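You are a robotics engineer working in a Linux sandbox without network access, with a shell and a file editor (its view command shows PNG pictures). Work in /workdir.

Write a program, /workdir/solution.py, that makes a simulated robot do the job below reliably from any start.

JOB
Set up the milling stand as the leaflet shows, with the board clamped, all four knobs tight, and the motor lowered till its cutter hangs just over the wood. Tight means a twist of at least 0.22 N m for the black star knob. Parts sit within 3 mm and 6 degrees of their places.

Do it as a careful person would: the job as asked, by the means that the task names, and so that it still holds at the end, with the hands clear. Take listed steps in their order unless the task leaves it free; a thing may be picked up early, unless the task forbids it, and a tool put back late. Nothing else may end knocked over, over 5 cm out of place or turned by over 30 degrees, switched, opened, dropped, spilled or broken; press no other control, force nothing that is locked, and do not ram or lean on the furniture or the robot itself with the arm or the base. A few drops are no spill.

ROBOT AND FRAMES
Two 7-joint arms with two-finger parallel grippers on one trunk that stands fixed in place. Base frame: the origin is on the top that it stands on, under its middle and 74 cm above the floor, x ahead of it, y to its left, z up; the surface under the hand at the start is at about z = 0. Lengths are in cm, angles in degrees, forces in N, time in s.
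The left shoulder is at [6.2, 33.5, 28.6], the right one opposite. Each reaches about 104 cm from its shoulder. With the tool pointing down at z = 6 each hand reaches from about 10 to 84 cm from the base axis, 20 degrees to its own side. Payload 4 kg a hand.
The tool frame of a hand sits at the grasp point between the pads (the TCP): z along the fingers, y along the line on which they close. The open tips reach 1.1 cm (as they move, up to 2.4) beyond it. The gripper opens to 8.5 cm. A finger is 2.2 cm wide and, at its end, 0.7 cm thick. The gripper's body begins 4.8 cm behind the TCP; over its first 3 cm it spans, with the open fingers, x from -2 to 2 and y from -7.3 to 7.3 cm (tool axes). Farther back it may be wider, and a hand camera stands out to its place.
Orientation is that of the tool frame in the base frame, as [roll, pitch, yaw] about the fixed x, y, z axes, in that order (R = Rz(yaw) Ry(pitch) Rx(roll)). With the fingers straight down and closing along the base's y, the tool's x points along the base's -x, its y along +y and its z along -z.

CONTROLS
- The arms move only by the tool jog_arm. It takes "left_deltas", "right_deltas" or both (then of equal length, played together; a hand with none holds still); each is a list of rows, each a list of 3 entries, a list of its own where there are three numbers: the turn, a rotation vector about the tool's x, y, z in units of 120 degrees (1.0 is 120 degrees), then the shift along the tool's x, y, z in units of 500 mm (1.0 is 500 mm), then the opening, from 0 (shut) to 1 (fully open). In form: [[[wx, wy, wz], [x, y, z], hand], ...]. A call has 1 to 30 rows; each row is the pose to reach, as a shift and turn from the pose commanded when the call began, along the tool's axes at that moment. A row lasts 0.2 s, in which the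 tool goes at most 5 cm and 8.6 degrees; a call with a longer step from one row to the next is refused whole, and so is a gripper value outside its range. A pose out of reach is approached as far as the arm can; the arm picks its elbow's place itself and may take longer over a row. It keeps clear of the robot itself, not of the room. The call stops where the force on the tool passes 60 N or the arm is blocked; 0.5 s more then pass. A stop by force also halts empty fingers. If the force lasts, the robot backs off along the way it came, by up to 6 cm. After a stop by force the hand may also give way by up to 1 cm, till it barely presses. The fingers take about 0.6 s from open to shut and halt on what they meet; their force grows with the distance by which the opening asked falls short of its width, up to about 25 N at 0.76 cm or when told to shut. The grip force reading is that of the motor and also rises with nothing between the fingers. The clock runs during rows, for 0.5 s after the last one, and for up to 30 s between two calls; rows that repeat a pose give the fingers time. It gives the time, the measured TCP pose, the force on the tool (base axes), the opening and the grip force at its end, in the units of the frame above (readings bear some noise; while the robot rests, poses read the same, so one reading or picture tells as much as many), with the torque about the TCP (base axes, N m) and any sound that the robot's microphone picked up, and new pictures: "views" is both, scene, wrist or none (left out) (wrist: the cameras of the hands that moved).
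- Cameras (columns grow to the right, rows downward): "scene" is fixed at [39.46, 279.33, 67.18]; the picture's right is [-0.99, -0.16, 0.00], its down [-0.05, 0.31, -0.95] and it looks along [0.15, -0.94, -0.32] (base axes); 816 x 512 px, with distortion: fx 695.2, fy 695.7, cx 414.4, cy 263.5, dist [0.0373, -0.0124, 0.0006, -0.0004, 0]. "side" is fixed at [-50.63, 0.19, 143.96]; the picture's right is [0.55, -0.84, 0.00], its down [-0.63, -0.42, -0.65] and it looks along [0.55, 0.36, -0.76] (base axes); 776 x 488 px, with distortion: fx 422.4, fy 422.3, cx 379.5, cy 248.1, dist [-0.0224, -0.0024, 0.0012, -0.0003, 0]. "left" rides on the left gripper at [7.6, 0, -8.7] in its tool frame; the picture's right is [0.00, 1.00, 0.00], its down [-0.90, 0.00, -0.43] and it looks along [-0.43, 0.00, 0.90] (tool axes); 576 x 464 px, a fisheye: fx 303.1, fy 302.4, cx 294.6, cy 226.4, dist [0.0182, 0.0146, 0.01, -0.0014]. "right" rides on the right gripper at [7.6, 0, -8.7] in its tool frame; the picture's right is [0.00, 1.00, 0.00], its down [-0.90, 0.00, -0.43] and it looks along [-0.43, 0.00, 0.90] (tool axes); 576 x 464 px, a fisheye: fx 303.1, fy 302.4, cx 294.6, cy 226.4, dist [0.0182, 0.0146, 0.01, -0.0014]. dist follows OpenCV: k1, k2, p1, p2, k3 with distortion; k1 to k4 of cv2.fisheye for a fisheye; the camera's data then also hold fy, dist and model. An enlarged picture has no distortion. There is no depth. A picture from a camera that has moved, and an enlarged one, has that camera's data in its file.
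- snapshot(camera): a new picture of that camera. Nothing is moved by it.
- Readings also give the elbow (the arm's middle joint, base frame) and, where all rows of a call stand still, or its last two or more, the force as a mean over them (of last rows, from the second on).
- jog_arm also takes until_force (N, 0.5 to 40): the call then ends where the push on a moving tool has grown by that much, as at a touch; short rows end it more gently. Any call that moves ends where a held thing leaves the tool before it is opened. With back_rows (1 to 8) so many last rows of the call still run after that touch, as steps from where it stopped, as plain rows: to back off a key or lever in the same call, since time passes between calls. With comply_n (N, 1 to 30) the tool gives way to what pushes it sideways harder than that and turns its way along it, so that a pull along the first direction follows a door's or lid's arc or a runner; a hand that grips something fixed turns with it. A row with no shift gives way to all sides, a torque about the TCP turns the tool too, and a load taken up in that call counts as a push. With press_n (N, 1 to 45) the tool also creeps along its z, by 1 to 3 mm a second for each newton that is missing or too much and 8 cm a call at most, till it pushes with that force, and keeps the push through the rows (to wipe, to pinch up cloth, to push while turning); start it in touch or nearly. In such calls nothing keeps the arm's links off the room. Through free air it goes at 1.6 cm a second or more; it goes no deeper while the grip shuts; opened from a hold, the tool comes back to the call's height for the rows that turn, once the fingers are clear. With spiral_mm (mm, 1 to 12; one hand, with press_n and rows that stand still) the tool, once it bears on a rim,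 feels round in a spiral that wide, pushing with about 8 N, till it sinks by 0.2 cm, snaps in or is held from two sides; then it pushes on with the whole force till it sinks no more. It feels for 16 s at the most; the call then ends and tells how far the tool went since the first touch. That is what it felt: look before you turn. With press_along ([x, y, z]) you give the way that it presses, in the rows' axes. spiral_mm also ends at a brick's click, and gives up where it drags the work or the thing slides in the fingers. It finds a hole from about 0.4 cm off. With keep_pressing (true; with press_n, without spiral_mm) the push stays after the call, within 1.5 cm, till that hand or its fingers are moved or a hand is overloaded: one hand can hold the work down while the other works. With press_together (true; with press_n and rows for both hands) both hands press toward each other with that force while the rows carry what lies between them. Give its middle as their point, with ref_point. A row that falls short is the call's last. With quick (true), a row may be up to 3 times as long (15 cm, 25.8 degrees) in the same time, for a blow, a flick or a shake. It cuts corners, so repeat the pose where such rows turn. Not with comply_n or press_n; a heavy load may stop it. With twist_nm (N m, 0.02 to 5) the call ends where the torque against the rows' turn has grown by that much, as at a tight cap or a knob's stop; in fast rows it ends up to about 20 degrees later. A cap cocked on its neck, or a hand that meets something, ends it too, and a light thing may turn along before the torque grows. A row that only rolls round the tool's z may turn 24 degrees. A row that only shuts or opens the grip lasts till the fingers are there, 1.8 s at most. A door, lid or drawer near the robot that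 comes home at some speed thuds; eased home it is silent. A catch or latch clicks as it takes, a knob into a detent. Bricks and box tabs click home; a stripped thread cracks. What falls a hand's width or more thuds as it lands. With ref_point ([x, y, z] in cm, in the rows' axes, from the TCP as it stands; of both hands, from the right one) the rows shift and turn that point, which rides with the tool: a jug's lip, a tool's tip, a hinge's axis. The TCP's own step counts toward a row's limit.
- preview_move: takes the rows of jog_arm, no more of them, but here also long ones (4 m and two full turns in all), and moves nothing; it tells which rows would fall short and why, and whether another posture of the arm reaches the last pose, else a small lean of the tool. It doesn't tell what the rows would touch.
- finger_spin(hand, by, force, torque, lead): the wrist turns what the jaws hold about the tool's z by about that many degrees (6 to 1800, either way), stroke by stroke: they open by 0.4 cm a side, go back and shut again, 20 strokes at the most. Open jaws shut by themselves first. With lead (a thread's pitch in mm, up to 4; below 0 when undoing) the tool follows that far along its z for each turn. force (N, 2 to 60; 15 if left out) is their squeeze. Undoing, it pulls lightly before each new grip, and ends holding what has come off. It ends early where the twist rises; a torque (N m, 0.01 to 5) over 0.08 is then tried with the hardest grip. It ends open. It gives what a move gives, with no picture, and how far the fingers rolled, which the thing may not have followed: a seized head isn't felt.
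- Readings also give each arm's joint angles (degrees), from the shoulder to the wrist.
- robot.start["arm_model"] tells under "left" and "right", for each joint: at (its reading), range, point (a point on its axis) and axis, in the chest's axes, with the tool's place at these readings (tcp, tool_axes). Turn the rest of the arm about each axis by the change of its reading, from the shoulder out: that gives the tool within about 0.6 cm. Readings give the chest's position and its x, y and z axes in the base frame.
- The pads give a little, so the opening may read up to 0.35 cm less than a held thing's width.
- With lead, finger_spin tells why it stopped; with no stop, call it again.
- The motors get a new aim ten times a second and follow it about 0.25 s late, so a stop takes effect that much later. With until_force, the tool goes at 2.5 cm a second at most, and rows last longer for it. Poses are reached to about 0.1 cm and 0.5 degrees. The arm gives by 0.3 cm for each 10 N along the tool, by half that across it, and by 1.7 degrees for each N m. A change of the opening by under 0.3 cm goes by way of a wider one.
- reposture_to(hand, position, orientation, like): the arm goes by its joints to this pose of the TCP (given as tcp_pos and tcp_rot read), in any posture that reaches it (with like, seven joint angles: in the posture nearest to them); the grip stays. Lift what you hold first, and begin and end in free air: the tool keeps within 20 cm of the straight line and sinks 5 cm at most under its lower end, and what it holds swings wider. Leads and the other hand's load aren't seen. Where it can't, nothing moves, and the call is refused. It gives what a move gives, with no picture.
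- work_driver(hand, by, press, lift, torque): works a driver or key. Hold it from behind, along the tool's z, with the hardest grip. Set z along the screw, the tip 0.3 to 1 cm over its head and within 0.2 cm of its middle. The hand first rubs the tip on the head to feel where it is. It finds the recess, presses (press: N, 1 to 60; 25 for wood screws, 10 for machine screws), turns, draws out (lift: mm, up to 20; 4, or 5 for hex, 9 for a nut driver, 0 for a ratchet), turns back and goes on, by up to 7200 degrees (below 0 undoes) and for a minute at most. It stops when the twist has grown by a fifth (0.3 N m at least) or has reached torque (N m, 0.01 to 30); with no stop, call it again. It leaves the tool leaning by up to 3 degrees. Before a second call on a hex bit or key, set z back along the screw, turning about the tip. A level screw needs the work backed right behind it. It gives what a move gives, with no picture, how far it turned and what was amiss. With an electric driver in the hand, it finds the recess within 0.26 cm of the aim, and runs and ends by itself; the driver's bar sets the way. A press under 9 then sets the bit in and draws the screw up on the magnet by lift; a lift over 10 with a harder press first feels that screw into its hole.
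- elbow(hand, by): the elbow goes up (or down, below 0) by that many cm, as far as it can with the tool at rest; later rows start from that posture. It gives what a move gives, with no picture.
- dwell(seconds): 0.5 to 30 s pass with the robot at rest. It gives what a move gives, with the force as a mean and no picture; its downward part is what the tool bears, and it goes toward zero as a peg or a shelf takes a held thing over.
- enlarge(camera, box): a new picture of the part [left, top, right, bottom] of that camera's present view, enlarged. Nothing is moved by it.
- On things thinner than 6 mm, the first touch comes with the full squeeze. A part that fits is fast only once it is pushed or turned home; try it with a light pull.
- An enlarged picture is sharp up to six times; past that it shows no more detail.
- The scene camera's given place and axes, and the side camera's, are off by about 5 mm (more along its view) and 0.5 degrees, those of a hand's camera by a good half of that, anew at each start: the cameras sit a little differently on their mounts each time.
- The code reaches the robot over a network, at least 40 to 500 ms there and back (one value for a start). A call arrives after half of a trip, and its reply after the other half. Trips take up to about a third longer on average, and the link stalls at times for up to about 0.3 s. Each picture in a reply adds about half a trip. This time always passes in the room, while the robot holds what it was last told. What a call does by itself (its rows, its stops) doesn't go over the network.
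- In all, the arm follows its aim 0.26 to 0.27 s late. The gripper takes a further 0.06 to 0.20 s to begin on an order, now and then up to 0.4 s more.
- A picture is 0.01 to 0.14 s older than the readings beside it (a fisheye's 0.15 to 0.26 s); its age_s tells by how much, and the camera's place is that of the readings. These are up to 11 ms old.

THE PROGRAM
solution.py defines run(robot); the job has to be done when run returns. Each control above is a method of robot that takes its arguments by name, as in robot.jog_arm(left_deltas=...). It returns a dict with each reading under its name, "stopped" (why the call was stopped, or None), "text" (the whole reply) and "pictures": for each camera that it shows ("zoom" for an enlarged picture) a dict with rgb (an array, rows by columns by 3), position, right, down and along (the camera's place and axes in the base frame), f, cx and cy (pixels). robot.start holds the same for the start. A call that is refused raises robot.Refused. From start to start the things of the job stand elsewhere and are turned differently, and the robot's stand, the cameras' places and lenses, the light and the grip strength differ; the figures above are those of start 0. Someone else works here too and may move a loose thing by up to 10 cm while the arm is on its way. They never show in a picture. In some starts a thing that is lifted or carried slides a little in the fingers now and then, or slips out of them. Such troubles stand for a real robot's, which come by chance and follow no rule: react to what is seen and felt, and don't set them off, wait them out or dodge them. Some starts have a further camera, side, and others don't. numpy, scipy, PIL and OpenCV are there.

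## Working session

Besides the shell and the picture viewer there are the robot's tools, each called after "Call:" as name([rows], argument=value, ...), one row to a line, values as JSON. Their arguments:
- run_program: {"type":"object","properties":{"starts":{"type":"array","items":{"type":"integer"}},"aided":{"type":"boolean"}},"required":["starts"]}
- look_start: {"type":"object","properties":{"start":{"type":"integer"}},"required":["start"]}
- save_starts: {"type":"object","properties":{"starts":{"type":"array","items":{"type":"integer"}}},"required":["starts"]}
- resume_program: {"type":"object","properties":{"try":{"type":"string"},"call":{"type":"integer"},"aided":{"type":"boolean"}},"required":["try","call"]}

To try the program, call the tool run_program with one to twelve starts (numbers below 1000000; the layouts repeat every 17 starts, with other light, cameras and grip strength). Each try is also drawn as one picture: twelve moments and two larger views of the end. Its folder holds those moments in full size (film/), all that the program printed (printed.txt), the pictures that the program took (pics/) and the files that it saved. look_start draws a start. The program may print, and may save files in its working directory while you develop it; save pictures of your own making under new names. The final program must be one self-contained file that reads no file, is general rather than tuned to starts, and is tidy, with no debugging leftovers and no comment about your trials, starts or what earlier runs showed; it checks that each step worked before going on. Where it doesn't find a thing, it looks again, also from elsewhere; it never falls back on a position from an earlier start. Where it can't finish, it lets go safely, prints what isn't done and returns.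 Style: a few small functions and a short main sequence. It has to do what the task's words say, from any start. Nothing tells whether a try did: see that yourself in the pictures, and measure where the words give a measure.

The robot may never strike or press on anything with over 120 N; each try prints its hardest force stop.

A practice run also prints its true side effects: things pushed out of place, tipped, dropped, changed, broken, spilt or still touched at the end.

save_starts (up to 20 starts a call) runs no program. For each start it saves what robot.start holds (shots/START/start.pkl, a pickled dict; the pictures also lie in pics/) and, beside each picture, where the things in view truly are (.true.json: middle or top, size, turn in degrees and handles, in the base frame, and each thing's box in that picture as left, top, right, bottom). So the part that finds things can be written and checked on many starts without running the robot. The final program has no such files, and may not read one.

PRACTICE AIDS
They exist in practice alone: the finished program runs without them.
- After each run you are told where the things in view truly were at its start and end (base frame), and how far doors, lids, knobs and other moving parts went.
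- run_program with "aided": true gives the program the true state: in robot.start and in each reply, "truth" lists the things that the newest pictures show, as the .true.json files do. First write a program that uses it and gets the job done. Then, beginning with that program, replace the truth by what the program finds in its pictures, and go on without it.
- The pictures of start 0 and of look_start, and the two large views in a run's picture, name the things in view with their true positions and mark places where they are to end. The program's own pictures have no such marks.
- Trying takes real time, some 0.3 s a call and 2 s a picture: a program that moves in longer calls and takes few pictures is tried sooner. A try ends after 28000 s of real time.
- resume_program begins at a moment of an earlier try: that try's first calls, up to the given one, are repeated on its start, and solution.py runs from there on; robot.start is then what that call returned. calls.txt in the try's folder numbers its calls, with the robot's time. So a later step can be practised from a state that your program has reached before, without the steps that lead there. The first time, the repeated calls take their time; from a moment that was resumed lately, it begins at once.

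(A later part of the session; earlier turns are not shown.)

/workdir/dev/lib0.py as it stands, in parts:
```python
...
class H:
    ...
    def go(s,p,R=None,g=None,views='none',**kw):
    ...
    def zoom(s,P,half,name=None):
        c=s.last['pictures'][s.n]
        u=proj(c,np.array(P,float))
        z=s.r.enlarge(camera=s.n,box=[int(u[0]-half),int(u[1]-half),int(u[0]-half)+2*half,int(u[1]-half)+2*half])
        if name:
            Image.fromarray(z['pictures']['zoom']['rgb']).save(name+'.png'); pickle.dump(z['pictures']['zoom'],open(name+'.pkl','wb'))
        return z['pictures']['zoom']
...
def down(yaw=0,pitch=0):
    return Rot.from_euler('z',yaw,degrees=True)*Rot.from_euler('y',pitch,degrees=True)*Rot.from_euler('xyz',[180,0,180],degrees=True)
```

Call:
run_program(starts=[0])

```text
start 0: the program crashed; ended at 10 s after 11 calls; force stops 0; side effects: none; picture: runs/003_start0/film.png
truly, at the start (base frame, cm): orange stop peg middle [45.2, 46.3, 3.1], turned -95.0 degrees; orange stop peg middle [49.8, 45.9, 3.1], turned -95.0 degrees; orange stop peg middle [45.6, 50.9, 3.1], turned -95.0 degrees; orange stop peg middle [50.2, 50.4, 3.1], turned -95.0 degrees; pale packing board middle [35.8, 54.4, 0.9], turned -96.0 degrees; dark hardwood board middle [18.7, 47.8, 1.0], turned -129.0 degrees; black heel post middle [46.0, 55.4, 4.1], turned -95.0 degrees; blue strap clamp middle [48.2, 62.0, 0.6], turned -8.0 degrees; red depth sleeve middle [33.8, -21.8, 3.9], turned -107.0 degrees; black heel post middle [50.6, 55.0, 4.1], turned -95.0 degrees; blue strap clamp middle [50.6, 68.0, 0.6], turned -20.0 degrees; red depth sleeve middle [28.9, -30.8, 3.9], turned -95.0 degrees; motor bridge middle [40.6, -20.5, 0.8], turned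 -89.0 degrees; milling motor middle [49.9, -6.5, 9.4], turned -90.0 degrees; black star knob middle [9.9, 3.1, 1.2], turned 90.0 degrees; black star knob middle [18.7, -4.5, 1.2], turned 121.0 degrees
truly, at the end (base frame, cm): orange stop peg middle [45.2, 46.3, 3.1], turned -95.0 degrees; orange stop peg middle [49.8, 45.9, 3.1], turned -95.0 degrees; orange stop peg middle [45.6, 50.9, 3.1], turned -95.0 degrees; orange stop peg middle [50.2, 50.4, 3.1], turned -95.0 degrees; pale packing board middle [35.8, 54.4, 0.9], turned -96.0 degrees; dark hardwood board middle [18.7, 47.8, 1.0], turned -129.0 degrees; black heel post middle [46.0, 55.4, 4.1], turned -95.0 degrees; blue strap clamp middle [48.2, 62.0, 0.6], turned -8.0 degrees; red depth sleeve middle [33.8, -21.8, 3.9], turned -107.0 degrees; black heel post middle [50.6, 55.0, 4.1], turned -95.0 degrees; blue strap clamp middle [50.6, 68.0, 0.6], turned -20.0 degrees; red depth sleeve middle [28.9, -30.8, 3.9], turned -95.0 degrees; motor bridge middle [40.6, -20.5, 0.8], turned -89.0 degrees; milling motor middle [49.9, -6.5, 9.4], turned -90.0 degrees; black star knob middle [9.9, 3.1, 1.2], turned 90.0 degrees; black star knob middle [18.7, -4.5, 1.2], turned 121.0 degrees
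right cmd [ 35. -25.  33.] got [34.85, -24.79, 33.15] [180.0, 0.0, -179.9] [19.5, -1.1, 3.8, 103.1, 0.1, 78.0, 164.3] [0.3, -0.6, 0.5] None
left cmd [38. 20. 32.] got [38.0, 20.02, 31.78] [-179.8, 54.8, -179.7] [135.3, 50.8, 140.6, 143.8, -64.5, 33.1, -136.8] [0.7, -0.1, 0.2] None
Traceback (most recent call last):
  File "solution.py", line 47, in run
    L.zoom([x,y,z],50,f'leaf{r}{k}')
    ~~~~~~^^^^^^^^^^^^^^^^^^^^^^^^^^
  File "solution.py", line 27, in zoom
    z=s.r.enlarge(camera=s.n,box=[int(u[0]-half),int(u[1]-half),int(u[0]-half)+2*half,int(u[1]-half)+2*half])
Refused: -19 is not a number from 0 to 464
```

```bash
cd /workdir; python3 - <<'EOF'
for f in ['dev/lib0.py','solution.py']:
    s=open(f).read()
    s=s.replace("        z=s.r.enlarge(","        u=np.clip(u,[half,half],[576-half,464-half])\n        z=s.r.enlarge(")
    open(f,'w').write(s)
EOF
```

```text
(no output)
```

Call:
run_program(starts=[0])

```text
start 0: the program ran to its end; ended at 47 s after 47 calls; force stops 0; side effects: none; picture: runs/004_start0/film.png
truly, at the start (base frame, cm): orange stop peg middle [45.2, 46.3, 3.1], turned -95.0 degrees; orange stop peg middle [49.8, 45.9, 3.1], turned -95.0 degrees; orange stop peg middle [45.6, 50.9, 3.1], turned -95.0 degrees; orange stop peg middle [50.2, 50.4, 3.1], turned -95.0 degrees; pale packing board middle [35.8, 54.4, 0.9], turned -96.0 degrees; dark hardwood board middle [18.7, 47.8, 1.0], turned -129.0 degrees; black heel post middle [46.0, 55.4, 4.1], turned -95.0 degrees; blue strap clamp middle [48.2, 62.0, 0.6], turned -8.0 degrees; red depth sleeve middle [33.8, -21.8, 3.9], turned -107.0 degrees; black heel post middle [50.6, 55.0, 4.1], turned -95.0 degrees; blue strap clamp middle [50.6,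 68.0, 0.6], turned -20.0 degrees; red depth sleeve middle [28.9, -30.8, 3.9], turned -95.0 degrees; motor bridge middle [40.6, -20.5, 0.8], turned -89.0 degrees; milling motor middle [49.9, -6.5, 9.4], turned -90.0 degrees; black star knob middle [9.9, 3.1, 1.2], turned 90.0 degrees; black star knob middle [18.7, -4.5, 1.2], turned 121.0 degrees
truly, at the end (base frame, cm): orange stop peg middle [45.2, 46.3, 3.1], turned -95.0 degrees; orange stop peg middle [49.8, 45.9, 3.1], turned -95.0 degrees; orange stop peg middle [45.6, 50.9, 3.1], turned -95.0 degrees; orange stop peg middle [50.2, 50.4, 3.1], turned -95.0 degrees; pale packing board middle [35.8, 54.4, 0.9], turned -96.0 degrees; dark hardwood board middle [18.7, 47.8, 1.0], turned -129.0 degrees; black heel post middle [46.0, 55.4, 4.1], turned -95.0 degrees; blue strap clamp middle [48.2, 62.0, 0.6], turned -8.0 degrees; red depth sleeve middle [33.8, -21.8, 3.9], turned -107.0 degrees; black heel post middle [50.6, 55.0, 4.1], turned -95.0 degrees; blue strap clamp middle [50.6, 68.0, 0.6], turned -20.0 degrees; red depth sleeve middle [28.9, -30.8, 3.9], turned -95.0 degrees; motor bridge middle [40.6, -20.5, 0.8], turned -89.0 degrees; milling motor middle [49.9, -6.5, 9.4], turned -90.0 degrees; black star knob middle [9.9, 3.1, 1.2], turned 90.0 degrees; black star knob middle [18.7, -4.5, 1.2], turned 121.0 degrees
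right cmd [ 35. -25.  33.] got [34.83, -24.79, 33.13] [180.0, 0.0, -179.9] [19.5, -1.2, 3.8, 103.2, 0.1, 78.0, 164.3] [0.3, -0.6, 0.5] None
left cmd [38. 20. 32.] got [38.0, 20.04, 31.76] [179.6, 55.0, 179.6] [135.4, 50.8, 140.4, 143.9, -64.6, 32.8, -136.4] [0.7, -0.1, 0.2] None
left cmd [36. 45. 28.] got [36.13, 44.96, 27.65] [-179.8, 0.2, 179.9] [107.4, -5.1, 129.1, 109.2, 4.0, 67.4, -159.6] [-0.5, 0.5, 1.1] None
left cmd [38. 52. 14.] got [37.79, 51.87, 13.93] [-179.8, 14.8, 180.0] [103.3, -20.1, 137.3, 128.3, 10.7, 25.1, -152.0] [-0.1, 0.3, 0.2] None
left cmd [55. 64. 12.] got [54.9, 64.14, 12.27] [-180.0, -0.1, -180.0] [131.1, -48.5, 152.1, 72.8, 22.9, 64.2, -160.8] [0.0, -0.3, 0.4] None
left cmd [40. 55. 25.] got [39.62, 54.67, 24.76] [-180.0, 0.0, -180.0] [117.0, -18.1, 144.6, 100.1, 11.4, 65.4, -155.8] [0.4, -0.5, 0.4] None
left cmd [27. 50. 22.] got [27.07, 49.9, 21.56] [-180.0, 0.0, -180.0] [100.2, -1.0, 143.1, 124.5, 0.8, 54.7, -137.5] [-0.8, 0.4, 0.0] None
right cmd [ 42. -20.  16.] got [42.18, -20.14, 16.19] [180.0, 0.0, 180.0] [22.7, 20.6, 4.4, 110.9, -2.1, 48.6, 162.8] [-0.7, 1.0, -0.3] None
right cmd [ 30. -10.  25.] got [30.24, -9.91, 24.92] [180.0, 0.0, 180.0] [40.2, 7.7, -3.6, 109.7, 0.5, 62.7, 136.0] [0.5, -0.9, 0.8] None
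right cmd [28.  -6.5 18. ] got [28.04, -6.56, 18.09] [179.7, 44.9, 179.6] [96.4, 18.2, 8.8, 137.0, 66.5, 47.0, 34.8] [0.0, -0.1, 0.4] None
right cmd [ 20. -10.  12.] got [20.07, -9.97, 12.15] [179.8, 0.2, 179.9] [38.5, 15.2, -23.6, 133.0, 11.1, 33.2, 109.3] [0.0, -0.2, 0.2] None
right cmd [ 30. -20.  25.] got [30.31, -19.9, 25.18] [179.8, 0.2, 180.0] [11.9, -0.1, -15.9, 117.6, -0.2, 62.2, 152.3] [-0.3, -0.2, -0.2] None
left cmd [35. 20. 28.] got [35.01, 19.94, 28.07] [-180.0, 0.0, -180.0] [98.1, 23.0, 99.8, 109.7, -23.4, 75.7, -171.3] [0.1, 0.3, 0.3] None
left cmd [36. 20. 25.] got [35.93, 19.93, 25.1] [-180.0, 0.0, -180.0] [91.1, 28.4, 96.7, 112.4, -29.5, 73.5, -164.3] [0.6, 0.5, 0.0] None
```

```bash
cd /workdir; ls runs/004_start0; cat > dev/sheet.py <<'EOF'
import sys
from PIL import Image, ImageDraw
def sheet(fs,out,cols=3,rot=True,size=None):
    ims=[Image.open(f).convert('RGB') for f in fs]
    if size: ims=[i.resize((size,int(size*i.size[1]/i.size[0])),Image.LANCZOS) for i in ims]
    W=max(i.size[0] for i in ims);H=max(i.size[1] for i in ims)
    rows=(len(ims)+cols-1)//cols
    o=Image.new('RGB',(W*cols,H*rows))
    for k,i in enumerate(ims):
        i=i.rotate(180) if rot else i
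        ImageDraw.Draw(i).text((4,4),fs[k].split('/')[-1],fill=(255,255,0))
        o.paste(i,((k%cols)*W,(k//cols)*H))
    o.save(out,quality=92)
if __name__=='__main__':
    a=sys.argv[1:]
    sheet(a[4:],a[0],int(a[1]),a[2]=='1',int(a[3]) or None)
EOF
R=runs/004_start0; python3 dev/sheet.py pics/a.jpg 4 1 0 $R/leaf0?.png $R/leaf1?.png; python3 dev/sheet.py pics/b.jpg 3 1 0 $R/{rack,post,peg,strap,strap2,rack2,dark,pale,motor}.png;  python3 dev/sheet.py pics/c.jpg 4 1 0 $R/{bridge_c,bridge_l,bridge_r,sleeve,knob,knob2}.png $R/plate*.png
```

```text
bridge_c.pkl
bridge_c.png
bridge_l.pkl
bridge_l.png
bridge_r.pkl
bridge_r.png
calls.txt
dark.pkl
dark.png
film
film.png
knob.pkl
knob.png
knob2.pkl
knob2.png
leaf00.pkl
leaf00.png
leaf01.pkl
leaf01.png
leaf02.pkl
leaf02.png
leaf03.pkl
leaf03.png
leaf10.pkl
leaf10.png
leaf11.pkl
leaf11.png
leaf12.pkl
leaf12.png
leaf13.pkl
leaf13.png
leaf20.pkl
leaf20.png
leaf21.pkl
leaf21.png
leaf22.pkl
leaf22.png
leaf23.pkl
leaf23.png
motor.pkl
motor.png
pale.pkl
pale.png
peg.pkl
peg.png
pics
plate00.pkl
plate00.png
plate01.pkl
plate01.png
plate02.pkl
plate02.png
plate10.pkl
plate10.png
plate11.pkl
plate11.png
plate12.pkl
plate12.png
post.pkl
post.png
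printed.txt
rack.pkl
rack.png
rack2.pkl
rack2.png
sleeve.pkl
sleeve.png
solution.py
strap.pkl
strap.png
strap2.pkl
strap2.png
```

View /workdir/pics/a.jpg

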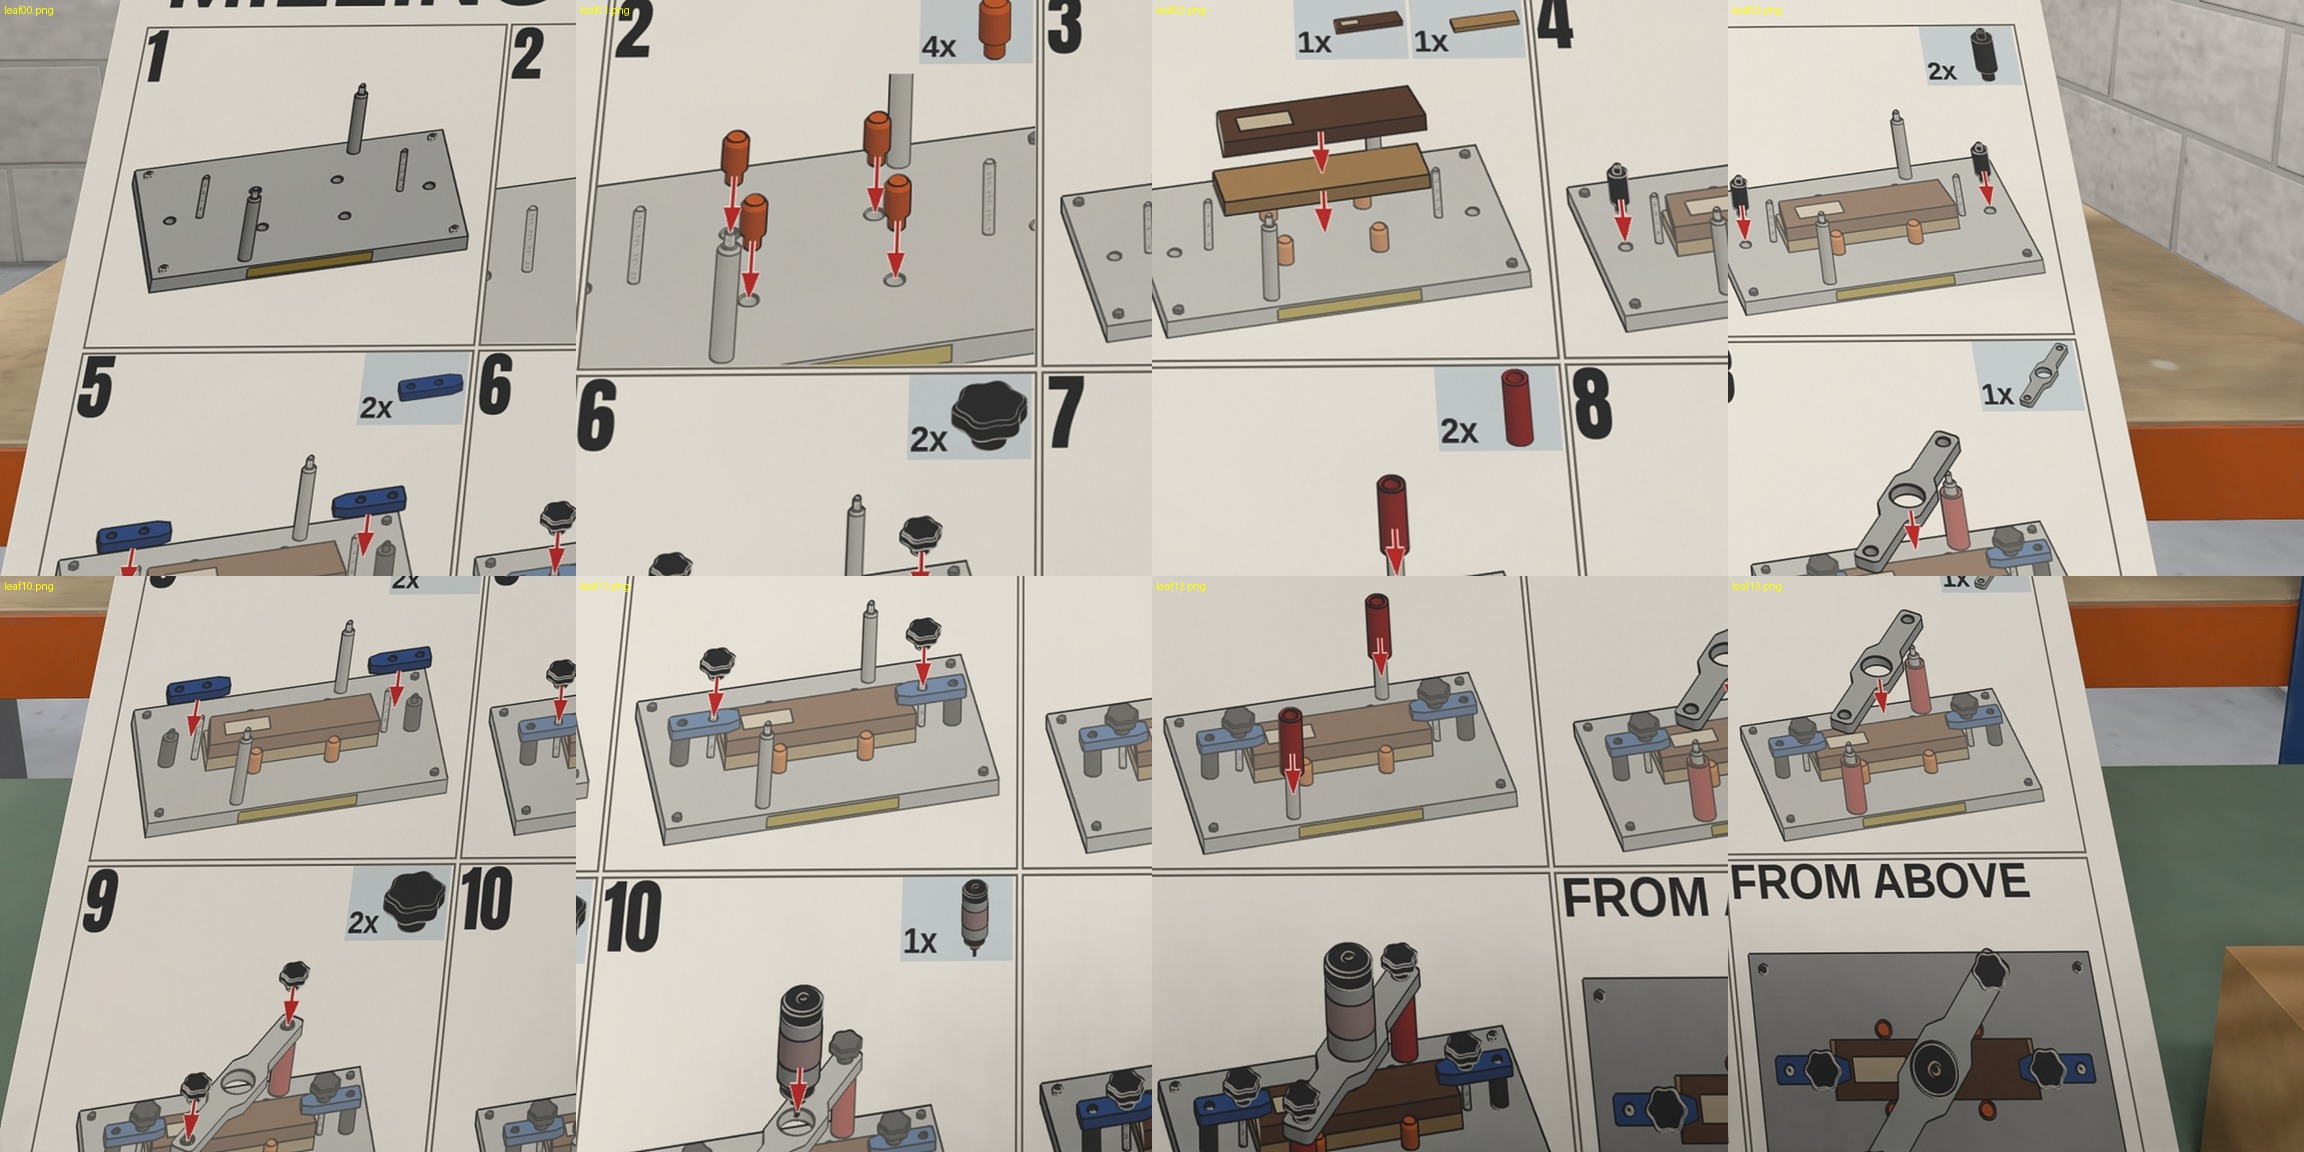

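View /workdir/pics/b.jpg

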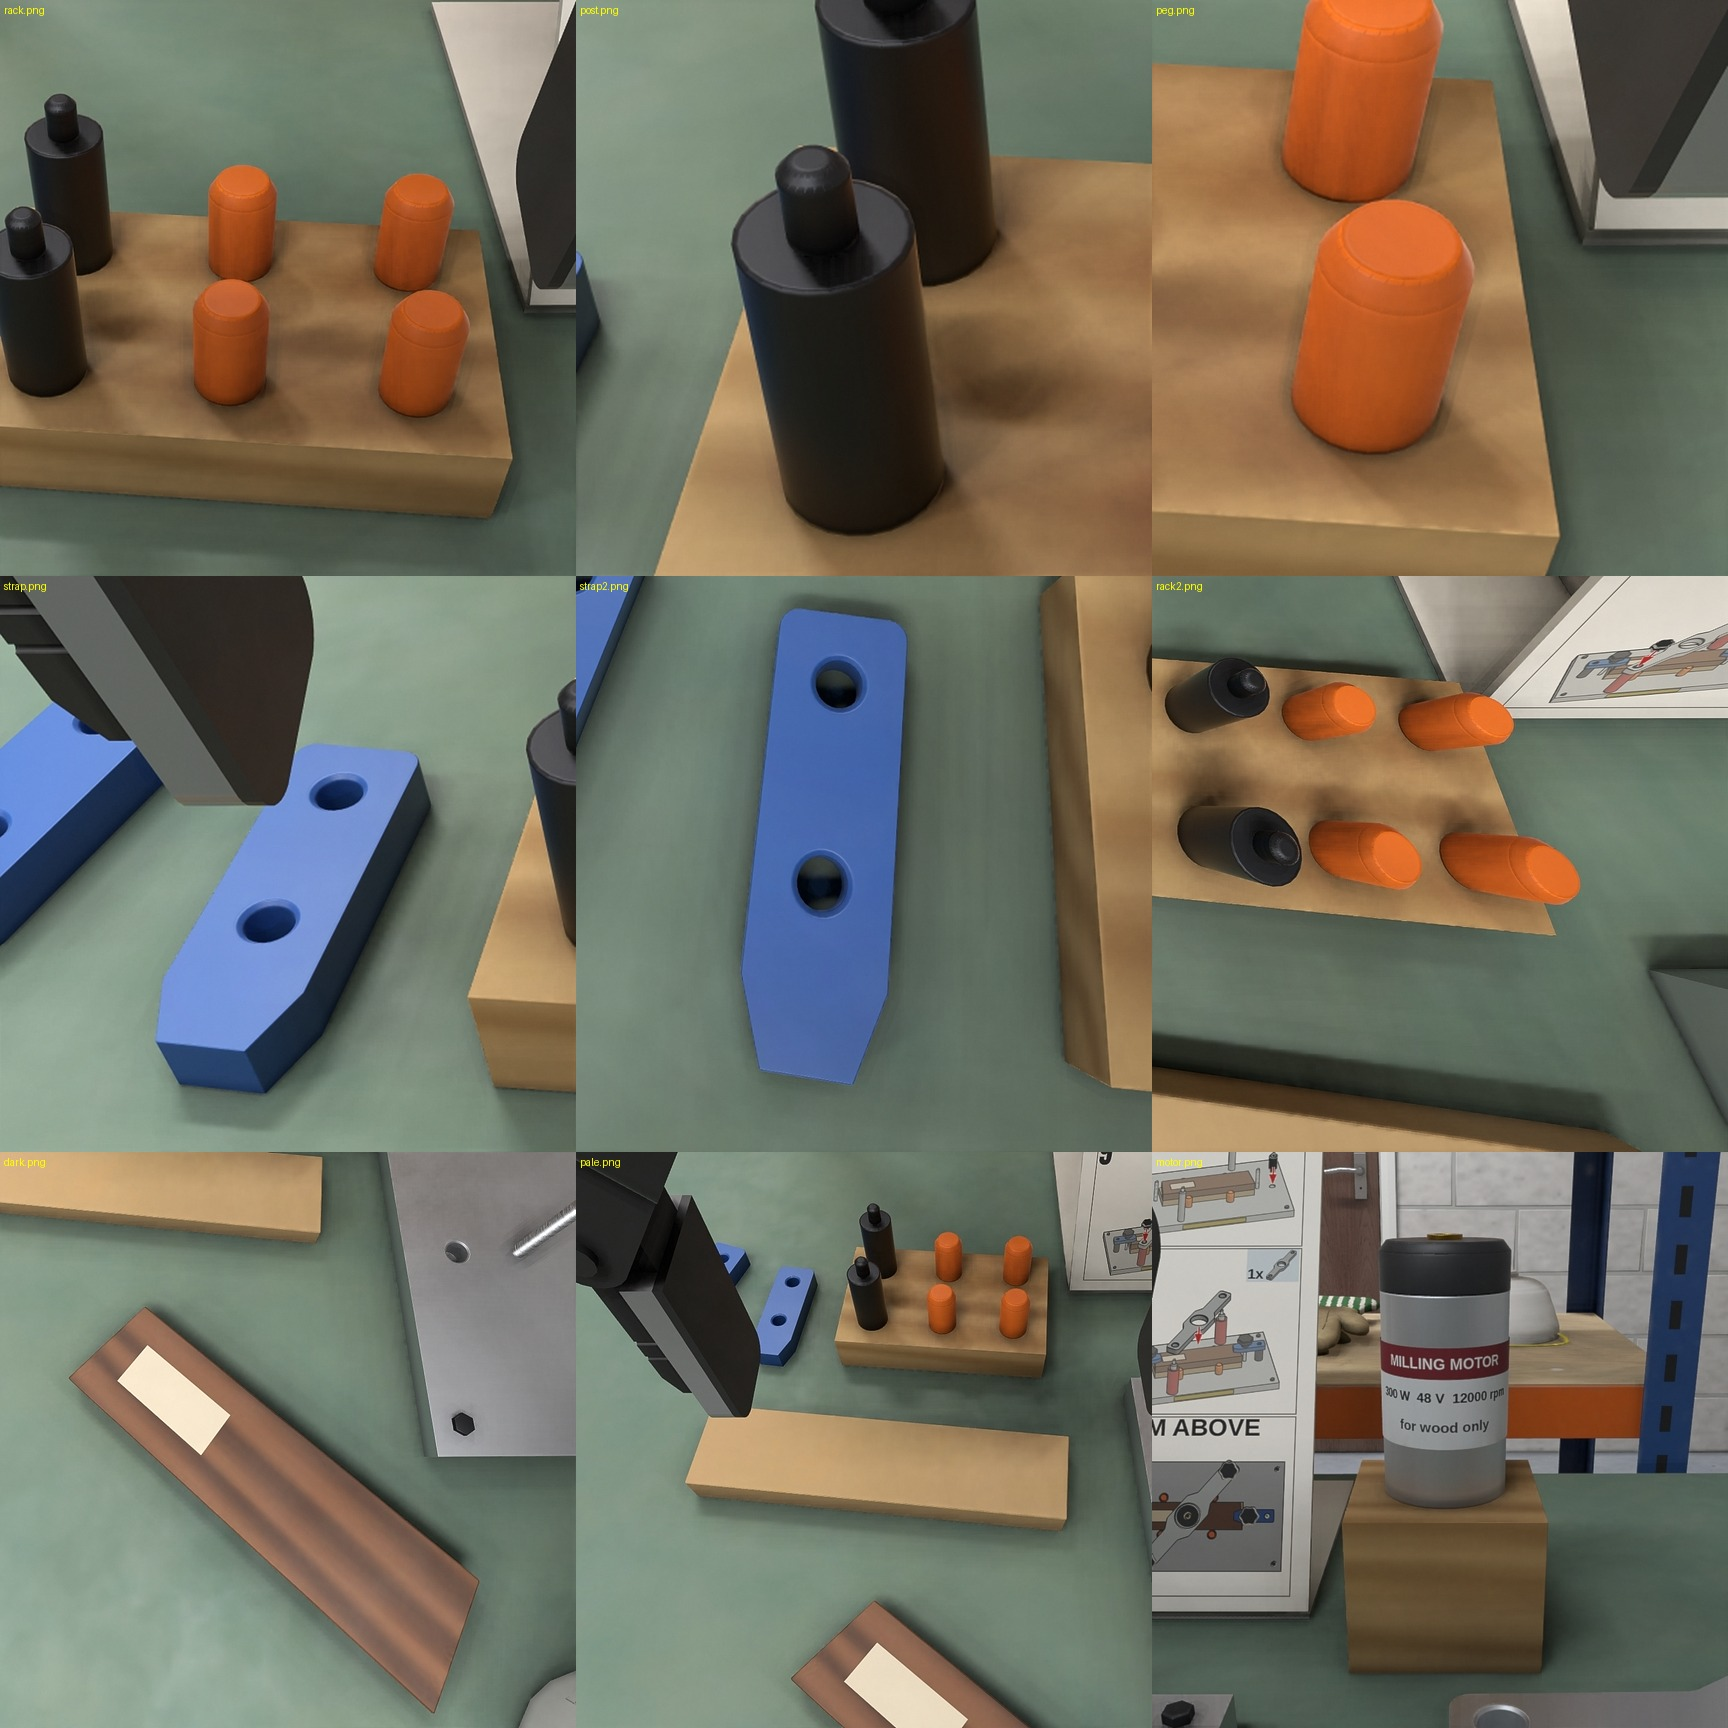

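View /workdir/pics/c.jpg

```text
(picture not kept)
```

```bash
cd /workdir; cat > dev/geo.py <<'EOF'
import numpy as np, cv2, json, pickle
from PIL import Image
def load(path):
    c=json.load(open(path[:-4]+'.json')); 
    for k in ('position','right','down','along'): c[k]=np.array(c[k])
    c['rgb']=np.array(Image.open(path).convert('RGB')); return c
def proj(c,P):
    d=np.asarray(P,float)-c['position']; x,y,z=d@c['right'],d@c['down'],d@c['along']
    if c.get('model')=='fisheye':
        r=np.hypot(x,y)+1e-9; t=np.arctan2(r,z); k=c['dist']
        td=t*(1+k[0]*t**2+k[1]*t**4+k[2]*t**6+k[3]*t**8)
        return np.stack([c['cx']+c['f']*td*x/r,c['cy']+c['fy']*td*y/r],-1)
    x=x/z;y=y/z
    if c.get('model')=='radial':
        k=c['dist']; r2=x*x+y*y; g=1+k[0]*r2+k[1]*r2**2+k[4]*r2**3
        x,y=x*g+2*k[2]*x*y+k[3]*(r2+2*x*x), y*g+k[2]*(r2+2*y*y)+2*k[3]*x*y
    return np.stack([c['cx']+c['f']*x,c['cy']+c.get('fy',c['f'])*y],-1)
def ortho(c,z,x0,x1,y0,y1,s):
    # rows: x descending, cols: y descending
    xs=x1-(np.arange(int((x1-x0)*s))+.5)/s; ys=y1-(np.arange(int((y1-y0)*s))+.5)/s
    X,Y=np.meshgrid(xs,ys,indexing='ij'); u=proj(c,np.stack([X,Y,np.full_like(X,z)],-1)).astype(np.float32)
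    return cv2.remap(c['rgb'],u[...,0],u[...,1],cv2.INTER_LINEAR)
EOF
python3 - <<'EOF'
import sys; sys.path.insert(0,'dev')
from geo import *
import glob
import matplotlib
EOF
python3 - <<'EOF'
import sys; sys.path.insert(0,'/workdir/dev')
from geo import *
import glob
tiles=[]
for s in range(17):
    st=pickle.load(open(f'shots/{s}/start.pkl','rb'))
    seen={}
    for f in glob.glob(f'shots/{s}/pics/*.true.json'):
        for t in json.load(open(f))['things']:
            seen[(t['name'],tuple(t['centre']))]=t
    print(s,' | '.join(f"{k[0].split()[-2][:3]+k[0].split()[-1][:3]} {k[1][0]},{k[1][1]},{seen[k]['yaw']:.0f}" for k in sorted(seen) if 'peg' not in k[0]))
    S=4.5
    a=ortho(st['pictures']['right'],2,-5,75,-85,85,S); b=ortho(st['pictures']['left'],2,-5,75,-85,85,S)
    mid=(st['left_tcp_pos'][1]+st['right_tcp_pos'][1])/2; k=int((85-mid)*S)
    im=a.copy(); im[:,:k]=b[:,:k]
    P=lambda x,y:(int((85-y)*S),int((75-x)*S))
    for y in (33,-33):
        cv2.circle(im,P(6,y),int(5*S),(255,255,255),2); cv2.circle(im,P(6,y),int(23*S),(255,255,0),1); cv2.circle(im,P(6,y),int(72*S),(255,0,255),1)
    for k,t in seen.items():
        col={'o':(255,128,0),'p':(255,220,150),'d':(160,80,40),'r':(255,0,0),'m':(255,255,255),'b':(0,200,255)}[k[0][0]]
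        box=cv2.boxPoints(((k[1][0],k[1][1]),(t['size'][0],t['size'][1]),t['yaw']))
        cv2.polylines(im,[np.array([P(*q) for q in box])],True,col,1)
    cv2.putText(im,str(s),(5,25),0,1,(255,255,0),2)
    tiles.append(im)
tiles.append(tiles[0]*0)
Image.fromarray(np.vstack([np.hstack(tiles[i:i+3]) for i in range(0,18,3)])).save('pics/a.jpg',quality=90)
EOF
```

```text
0 heepos 46.0,55.4,-95 | heepos 50.6,55.0,-95 | stakno 9.9,3.1,90 | stakno 18.7,-4.5,121 | strcla 48.2,62.0,-8 | strcla 50.6,68.0,-20 | harboa 18.7,47.8,-129 | milmot 49.9,-6.5,-90 | motbri 40.6,-20.5,-89 | pacboa 35.8,54.4,-96 | depsle 28.9,-30.8,-95 | depsle 33.8,-21.8,-107
1 heepos 49.5,54.6,-92 | heepos 54.1,54.4,-92 | stakno 17.0,-5.6,97 | stakno 23.9,-8.2,90 | strcla 38.8,72.3,6 | strcla 52.2,61.8,-12 | harboa 15.4,55.0,-108 | milmot 54.5,-8.5,-119 | motbri 41.9,-19.5,-90 | pacboa 32.8,53.2,-93 | depsle 24.1,-21.3,-119 | depsle 32.5,-21.7,-75
2 heepos 46.1,45.8,-90 | heepos 50.7,45.8,-90 | stakno 21.9,-16.7,104 | stakno 25.7,-23.8,86 | strcla 50.3,59.3,-4 | strcla 51.0,51.8,-10 | harboa 18.6,45.6,-81 | milmot 47.8,-19.8,-100 | motbri 37.8,-28.7,-91 | pacboa 35.2,45.8,-97 | depsle 13.0,-25.8,-111 | depsle 26.0,-31.1,-52
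3 heepos 42.8,14.4,-88 | heepos 47.4,14.5,-88 | stakno 16.7,-45.7,120 | stakno 23.3,-55.5,118 | strcla 52.9,23.6,20 | strcla 56.6,15.3,-8 | harboa 18.2,4.3,-118 | milmot 48.9,-51.7,-106 | motbri 39.0,-57.0,-92 | pacboa 32.3,13.7,-91 | depsle 14.6,-54.6,-84 | depsle 15.0,-60.9,-61
4 heepos 46.4,24.7,-95 | heepos 51.0,24.3,-95 | stakno 13.5,-24.2,58 | stakno 15.9,-40.7,114 | strcla 45.1,30.6,4 | strcla 52.2,38.0,31 | harboa 15.1,16.1,-95 | milmot 52.4,-39.8,-96 | motbri 41.5,-48.1,-89 | pacboa 32.2,24.7,-88 | depsle 22.7,-58.2,-83 | depsle 33.0,-49.2,-86
5 heepos 43.8,55.1,-92 | heepos 48.4,55.0,-92 | stakno 16.0,1.4,86 | stakno 25.1,-11.6,74 | strcla 46.0,61.5,-3 | strcla 56.2,64.8,13 | harboa 18.2,53.9,-114 | milmot 47.9,-10.0,-85 | motbri 38.2,-17.0,-90 | pacboa 34.3,56.5,-95 | depsle 17.7,-10.5,-126 | depsle 25.0,-20.6,-76
6 heepos 44.4,15.8,-96 | heepos 49.0,15.4,-96 | stakno 16.5,-52.3,105 | stakno 19.5,-43.0,93 | strcla 47.8,31.2,-28 | strcla 57.1,11.6,-22 | harboa 13.4,8.5,-115 | milmot 49.1,-50.6,-81 | motbri 39.0,-57.7,-90 | pacboa 33.5,12.9,-93 | depsle 27.1,-60.9,-125 | depsle 31.9,-70.4,-76
7 heepos 46.9,14.2,-72 | heepos 51.3,15.6,-72 | stakno 13.1,-38.7,71 | stakno 22.8,-55.2,125 | strcla 43.4,22.1,-4 | strcla 48.0,30.1,-10 | harboa 17.9,5.9,-114 | milmot 50.5,-47.8,-97 | motbri 40.3,-58.5,-87 | pacboa 34.4,15.1,-88 | depsle 13.2,-55.1,-79 | depsle 15.7,-68.3,-89
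8 heepos 44.0,55.2,-88 | heepos 48.6,55.4,-88 | stakno 12.8,-3.8,54 | stakno 18.5,-15.6,59 | strcla 58.0,56.7,-7 | strcla 58.9,62.2,9 | harboa 12.0,51.2,-80 | milmot 50.9,-11.5,-73 | motbri 40.3,-17.0,-91 | pacboa 32.5,53.0,-92 | depsle 11.1,-9.9,-86 | depsle 15.2,-29.8,-83
9 heepos 41.5,52.9,-89 | heepos 46.1,53.0,-89 | stakno 16.0,-0.6,101 | stakno 18.1,-11.4,123 | strcla 39.8,72.5,-1 | strcla 46.7,61.3,28 | harboa 15.5,49.5,-109 | milmot 50.6,-11.1,-93 | motbri 40.8,-19.9,-94 | pacboa 33.0,55.3,-93 | depsle 10.3,-8.0,-82 | depsle 15.6,-25.6,-120
10 heepos 41.9,22.3,-96 | heepos 46.4,21.8,-96 | stakno 20.1,-33.8,92 | stakno 24.5,-43.0,119 | strcla 39.3,42.5,7 | strcla 44.3,30.1,3 | harboa 15.8,13.5,-114 | milmot 48.4,-41.5,-56 | motbri 38.2,-47.0,-90 | pacboa 33.4,25.6,-87 | depsle 14.3,-52.3,-103 | depsle 16.4,-42.3,-84
11 heepos 44.5,35.5,-96 | heepos 49.1,35.0,-96 | stakno 17.4,-24.6,114 | stakno 25.6,-30.2,82 | strcla 33.7,51.4,32 | strcla 46.3,41.8,-15 | harboa 21.1,34.9,-71 | milmot 47.7,-28.0,-106 | motbri 38.2,-37.0,-90 | pacboa 34.0,34.7,-98 | depsle 18.4,-38.2,-113 | depsle 19.7,-44.6,-56
12 heepos 44.9,34.2,-92 | heepos 49.5,34.1,-92 | stakno 10.5,-14.0,94 | stakno 20.5,-26.4,116 | strcla 46.1,41.2,-3 | strcla 46.9,50.8,10 | harboa 16.0,33.7,-88 | milmot 48.9,-32.6,-68 | motbri 38.8,-37.8,-92 | pacboa 32.9,38.9,-86 | depsle 21.4,-45.8,-120 | depsle 23.2,-40.5,-69
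13 heepos 43.1,54.2,-81 | heepos 47.7,54.9,-81 | stakno 13.5,2.1,99 | stakno 20.8,-4.3,57 | strcla 44.4,64.4,-30 | strcla 54.3,61.6,-17 | harboa 14.5,52.5,-110 | milmot 50.9,-7.3,-85 | motbri 40.8,-15.4,-86 | pacboa 32.8,57.3,-96 | depsle 11.8,-9.2,-58 | depsle 27.4,-25.0,-125
14 heepos 46.6,15.1,-80 | heepos 51.1,15.9,-80 | stakno 13.9,-43.4,74 | stakno 17.5,-52.7,119 | strcla 38.4,32.2,28 | strcla 46.0,21.6,2 | harboa 14.2,2.9,-90 | milmot 47.7,-51.8,-105 | motbri 38.2,-57.0,-90 | pacboa 34.3,15.2,-94 | depsle 22.4,-60.9,-60 | depsle 28.2,-72.0,-115
15 heepos 42.1,32.6,-93 | heepos 46.7,32.3,-93 | stakno 13.6,-24.9,64 | stakno 21.0,-36.1,120 | strcla 41.7,50.8,-3 | strcla 53.3,42.2,11 | harboa 25.2,39.9,-90 | milmot 52.0,-29.3,-78 | motbri 41.8,-37.8,-86 | pacboa 34.0,35.8,-83 | depsle 14.5,-36.5,-73 | depsle 27.5,-38.9,-127
16 heepos 41.7,56.2,-89 | heepos 46.3,56.2,-89 | stakno 11.2,0.9,90 | stakno 18.1,-6.5,70 | strcla 48.9,62.2,-6 | strcla 50.6,70.3,-16 | harboa 18.2,57.4,-129 | milmot 50.8,-9.1,-54 | motbri 39.4,-18.9,-85 | pacboa 34.2,54.9,-93 | depsle 25.2,-31.8,-96 | depsle 29.8,-25.0,-120Traceback (most recent call last):
  File "<stdin>", line 4, in <module>
ModuleNotFoundError: No module named 'matplotlib'
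```

View /workdir/pics/a.jpg

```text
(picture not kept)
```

```bash
cd /workdir; cat dev/lib0.py > solution.py; cat >> solution.py <<'EOF'
import time
def run(robot):
    t0=time.time()
    L=H(robot,'left'); R=H(robot,'right')
    R.go([35,-25,33],down())
    L.go([36,20,25],down(0,0))
    def show(o,tag=''): print(tag,o['time'],o['left_tcp_pos'],o['left_tcp_rot'],o['left_force'])
    for i in range(4): show(robot.dwell(seconds=0.5),'dwell')
    for i in range(6):
        show(robot.jog_arm(left_deltas=[[[0,0,0],[0.05/50,0,0],1.0]],views='none'),'step')
    for i in range(6):
        show(robot.jog_arm(left_deltas=[[[0,0,0],[-0.05/50,0,0],1.0]],views='none'),'back')
    print('real',time.time()-t0)
    k=0
    for p,yaw,pit in [([36,20,25],0,0),([30,27,25],90,0),([23,20,25],180,0),([28,10,22],-30,0),([26,20,20],0,-25),([30,30,18],120,15)]:
        if yaw==-30: L.go([30,20,25],down(80,0))
        L.go(p,down(yaw,pit))
        show(robot.dwell(seconds=1),'dwell')
        o=robot.snapshot(camera='left'); L.last=o
        pickle.dump(o,open(f'cal{k}.pkl','wb'))
        for i,y in enumerate([32,20,8]):
            L.zoom([30.5,y,2],110,f'cal{k}_{i}')
        k+=1
    print('real',time.time()-t0)
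    print(robot.preview_move(left_deltas=[[[0,0,0],[0,1.0,0],1.0],[[0,0,0],[0,2.0,0],1.0]]))
EOF
```

```text
(no output)
```

Call:
run_program(starts=[0])

```text
start 0: the program ran to its end; ended at 54 s after 56 calls; force stops 0; side effects: none; picture: runs/005_start0/film.png
truly, at the start (base frame, cm): orange stop peg middle [45.2, 46.3, 3.1], turned -95.0 degrees; orange stop peg middle [49.8, 45.9, 3.1], turned -95.0 degrees; orange stop peg middle [45.6, 50.9, 3.1], turned -95.0 degrees; orange stop peg middle [50.2, 50.4, 3.1], turned -95.0 degrees; pale packing board middle [35.8, 54.4, 0.9], turned -96.0 degrees; dark hardwood board middle [18.7, 47.8, 1.0], turned -129.0 degrees; black heel post middle [46.0, 55.4, 4.1], turned -95.0 degrees; blue strap clamp middle [48.2, 62.0, 0.6], turned -8.0 degrees; red depth sleeve middle [33.8, -21.8, 3.9], turned -107.0 degrees; black heel post middle [50.6, 55.0, 4.1], turned -95.0 degrees; blue strap clamp middle [50.6, 68.0, 0.6], turned -20.0 degrees; red depth sleeve middle [28.9, -30.8, 3.9], turned -95.0 degrees; motor bridge middle [40.6, -20.5, 0.8], turned -89.0 degrees; milling motor middle [49.9, -6.5, 9.4], turned -90.0 degrees; black star knob middle [9.9, 3.1, 1.2], turned 90.0 degrees; black star knob middle [18.7, -4.5, 1.2], turned 121.0 degrees
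truly, at the end (base frame, cm): orange stop peg middle [45.2, 46.3, 3.1], turned -95.0 degrees; orange stop peg middle [49.8, 45.9, 3.1], turned -95.0 degrees; orange stop peg middle [45.6, 50.9, 3.1], turned -95.0 degrees; orange stop peg middle [50.2, 50.4, 3.1], turned -95.0 degrees; pale packing board middle [35.8, 54.4, 0.9], turned -96.0 degrees; dark hardwood board middle [18.7, 47.8, 1.0], turned -129.0 degrees; black heel post middle [46.0, 55.4, 4.1], turned -95.0 degrees; blue strap clamp middle [48.2, 62.0, 0.6], turned -8.0 degrees; red depth sleeve middle [33.8, -21.8, 3.9], turned -107.0 degrees; black heel post middle [50.6, 55.0, 4.1], turned -95.0 degrees; blue strap clamp middle [50.6, 68.0, 0.6], turned -20.0 degrees; red depth sleeve middle [28.9, -30.8, 3.9], turned -95.0 degrees; motor bridge middle [40.6, -20.5, 0.8], turned -89.0 degrees; milling motor middle [49.9, -6.5, 9.4], turned -90.0 degrees; black star knob middle [9.9, 3.1, 1.2], turned 90.0 degrees; black star knob middle [18.7, -4.5, 1.2], turned 121.0 degrees
tep 12.7 [35.76, 19.98, 24.91] [-180.0, 0.0, -180.0] [0.0, -0.4, 0.2]
step 13.4 [35.75, 19.97, 24.9] [-180.0, 0.0, -180.0] [-1.3, -0.3, -0.1]
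step 14.2 [35.64, 19.97, 24.96] [-180.0, 0.0, -180.0] [-0.6, 0.2, -0.7]
back 15.0 [35.73, 20.02, 24.97] [-180.0, 0.0, -179.9] [-0.3, 0.5, -0.2]
back 15.8 [35.85, 20.02, 24.95] [-180.0, 0.0, -180.0] [-0.1, 0.0, -0.2]
back 16.6 [35.84, 20.04, 24.95] [-180.0, 0.0, -180.0] [-0.1, 0.6, 0.8]
back 17.4 [35.97, 20.01, 25.01] [-180.0, 0.0, -180.0] [-0.4, 0.4, -0.2]
back 18.2 [35.96, 20.01, 25.01] [-180.0, 0.0, -180.0] [-0.4, -0.1, 1.0]
back 19.0 [35.96, 20.0, 25.01] [-180.0, 0.0, -180.0] [-0.3, 0.7, 0.3]
real 16.077563762664795
left cmd [36. 20. 25.] got [35.96, 20.01, 25.01] [-180.0, 0.0, -180.0] [90.2, 32.3, 100.0, 112.6, -32.8, 76.2, -159.7] [-0.9, 0.3, 1.5] None
dwell 22.0 [35.96, 20.01, 25.01] [-180.0, 0.0, -180.0] [0.4, 0.7, 0.1]
left cmd [30. 27. 25.] got [30.85, 26.08, 24.98] [-179.8, 0.0, -103.2] [62.0, 71.3, 142.0, 121.9, -41.4, 117.8, -175.2] [0.2, -0.6, -1.0] None
dwell 27.6 [30.85, 26.09, 24.98] [-179.9, -0.1, -103.2] [0.0, 0.4, -0.2]
left cmd [23. 20. 25.] got [30.72, 26.16, 24.89] [-179.8, -0.1, -102.7] [61.9, 71.3, 142.1, 122.2, -41.2, 117.6, -175.2] [-0.1, -0.5, 0.5] None
dwell 31.3 [30.72, 26.15, 24.88] [-179.9, -0.1, -102.7] [0.5, -0.5, -0.7]
left cmd [30. 20. 25.] got [29.24, 19.33, 25.03] [-179.8, 0.1, 157.0] [93.5, 53.0, 125.4, 120.5, -41.0, 95.5, -115.4] [-0.3, -0.9, 0.1] None
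left cmd [28. 10. 22.] got [19.98, 23.42, 21.83] [179.9, -0.1, 47.2] [137.5, 29.6, 138.3, 136.7, -20.8, 67.5, -34.1] [-0.3, 0.0, 0.5] None
dwell 42.1 [19.98, 23.42, 21.83] [179.9, -0.1, 47.2] [-1.1, -0.5, -0.6]
left cmd [26. 20. 20.] got [30.05, 23.33, 19.97] [179.9, 25.1, 76.9] [121.2, -9.7, 126.0, 129.9, -20.0, 54.0, -59.1] [0.7, -1.3, -0.2] None
dwell 47.1 [30.04, 23.32, 19.97] [179.9, 25.1, 76.9] [-0.4, 0.1, -0.1]
left cmd [30. 30. 18.] got [36.54, 19.09, 18.47] [-170.0, -4.8, 162.9] [175.0, -16.8, 159.4, 114.4, -4.9, 55.1, -175.4] [0.0, 0.7, -0.1] None
dwell 53.1 [36.54, 19.11, 18.49] [-170.0, -4.8, 162.9] [0.6, 0.3, -0.3]
real 83.6548285484314
{'stopped': None, 'text': 'left hand would fall short: row 2 (row 2: joint 4 at its end (1 is at the shoulder); short by 35.7 cm and 0.0 degrees; no clear posture reaches the last pose from here)', 'left hand would fall short': 'row 2 (row 2: joint 4 at its end (1 is at the shoulder); short by 35.7 cm and 0.0 degrees; no clear posture reaches the last pose from here)', 'pictures': {}}
```

```bash
cd /workdir; head -22 runs/005_start0/printed.txt | cut -c1-150; python3 - <<'EOF'
import sys; sys.path.insert(0,'/workdir/dev')
from geo import *
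t=[]
for k in range(6):
    acc=None
    for i in range(3):
        c=pickle.load(open(f'runs/005_start0/cal{k}_{i}.pkl','rb'))
        o=ortho(c,2,17,44,-1,41,17)
        acc=o if acc is None else np.where(acc.sum(-1,keepdims=True)>0,acc,o)
    t.append(acc); print(c['position'],c['f'],c['cx'],c['cy'])
Image.fromarray(np.vstack([np.hstack(t[:3]),np.hstack(t[3:])])).save('pics/a.jpg',quality=92)
EOF
```

```text
right cmd [ 35. -25.  33.] got [34.82, -24.79, 33.14] [180.0, 0.0, -179.9] [19.5, -1.2, 3.8, 103.2, 0.1, 78.0, 164.3] [0.3, -0.6, 0.5] None
left cmd [36. 20. 25.] got [36.01, 20.02, 24.78] [-180.0, 0.0, -179.9] [90.2, 19.7, 86.7, 112.8, -21.4, 67.5, -175.3] [-0.1, -0.5, -0.7] None
dwell 6.3 [36.0, 20.02, 24.78] [-180.0, 0.0, -180.0] [0.2, 0.4, 0.0]
dwell 7.4 [36.01, 20.02, 24.78] [-180.0, 0.0, -180.0] [0.3, 0.1, 1.1]
dwell 8.4 [36.01, 20.02, 24.78] [-180.0, 0.0, -180.0] [-0.7, 0.3, 0.6]
dwell 9.5 [36.0, 20.02, 24.78] [-180.0, 0.0, -180.0] [0.1, 0.0, 0.4]
step 10.3 [36.02, 20.04, 24.8] [-180.0, 0.1, -180.0] [-0.3, 0.4, -0.2]
step 11.1 [35.91, 19.99, 24.79] [-180.0, 0.0, -180.0] [0.3, 0.2, 0.0]
step 11.9 [35.86, 20.06, 24.91] [-180.0, 0.0, -180.0] [-0.8, 1.6, -0.4]
step 12.7 [35.76, 19.98, 24.91] [-180.0, 0.0, -180.0] [0.0, -0.4, 0.2]
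step 13.4 [35.75, 19.97, 24.9] [-180.0, 0.0, -180.0] [-1.3, -0.3, -0.1]
step 14.2 [35.64, 19.97, 24.96] [-180.0, 0.0, -180.0] [-0.6, 0.2, -0.7]
back 15.0 [35.73, 20.02, 24.97] [-180.0, 0.0, -179.9] [-0.3, 0.5, -0.2]
back 15.8 [35.85, 20.02, 24.95] [-180.0, 0.0, -180.0] [-0.1, 0.0, -0.2]
back 16.6 [35.84, 20.04, 24.95] [-180.0, 0.0, -180.0] [-0.1, 0.6, 0.8]
back 17.4 [35.97, 20.01, 25.01] [-180.0, 0.0, -180.0] [-0.4, 0.4, -0.2]
back 18.2 [35.96, 20.01, 25.01] [-180.0, 0.0, -180.0] [-0.4, -0.1, 1.0]
back 19.0 [35.96, 20.0, 25.01] [-180.0, 0.0, -180.0] [-0.3, 0.7, 0.3]
real 16.077563762664795
left cmd [36. 20. 25.] got [35.96, 20.01, 25.01] [-180.0, 0.0, -180.0] [90.2, 32.3, 100.0, 112.6, -32.8, 76.2, -159.7] [-0.9, 0.3, 1.5] None
dwell 22.0 [35.96, 20.01, 25.01] [-180.0, 0.0, -180.0] [0.4, 0.7, 0.1]
left cmd [30. 27. 25.] got [30.85, 26.08, 24.98] [-179.8, 0.0, -103.2] [62.0, 71.3, 142.0, 121.9, -41.4, 117.8, -175.2] [0.2, -0.6, -1.0] None
[28.38 20.05 33.66] 530.1 582.2 575.9
[29.13 18.72 33.66] 592.0 391.7 588.5
[29.07 18.79 33.56] 592.0 391.7 588.5
[25.2  29.05 30.54] 521.9 -89.5 323.8
[32.46 33.66 24.59] 702.2 194.3 320.4
[30.43 22.62 27.64] 600.8 552.7 459.7
```

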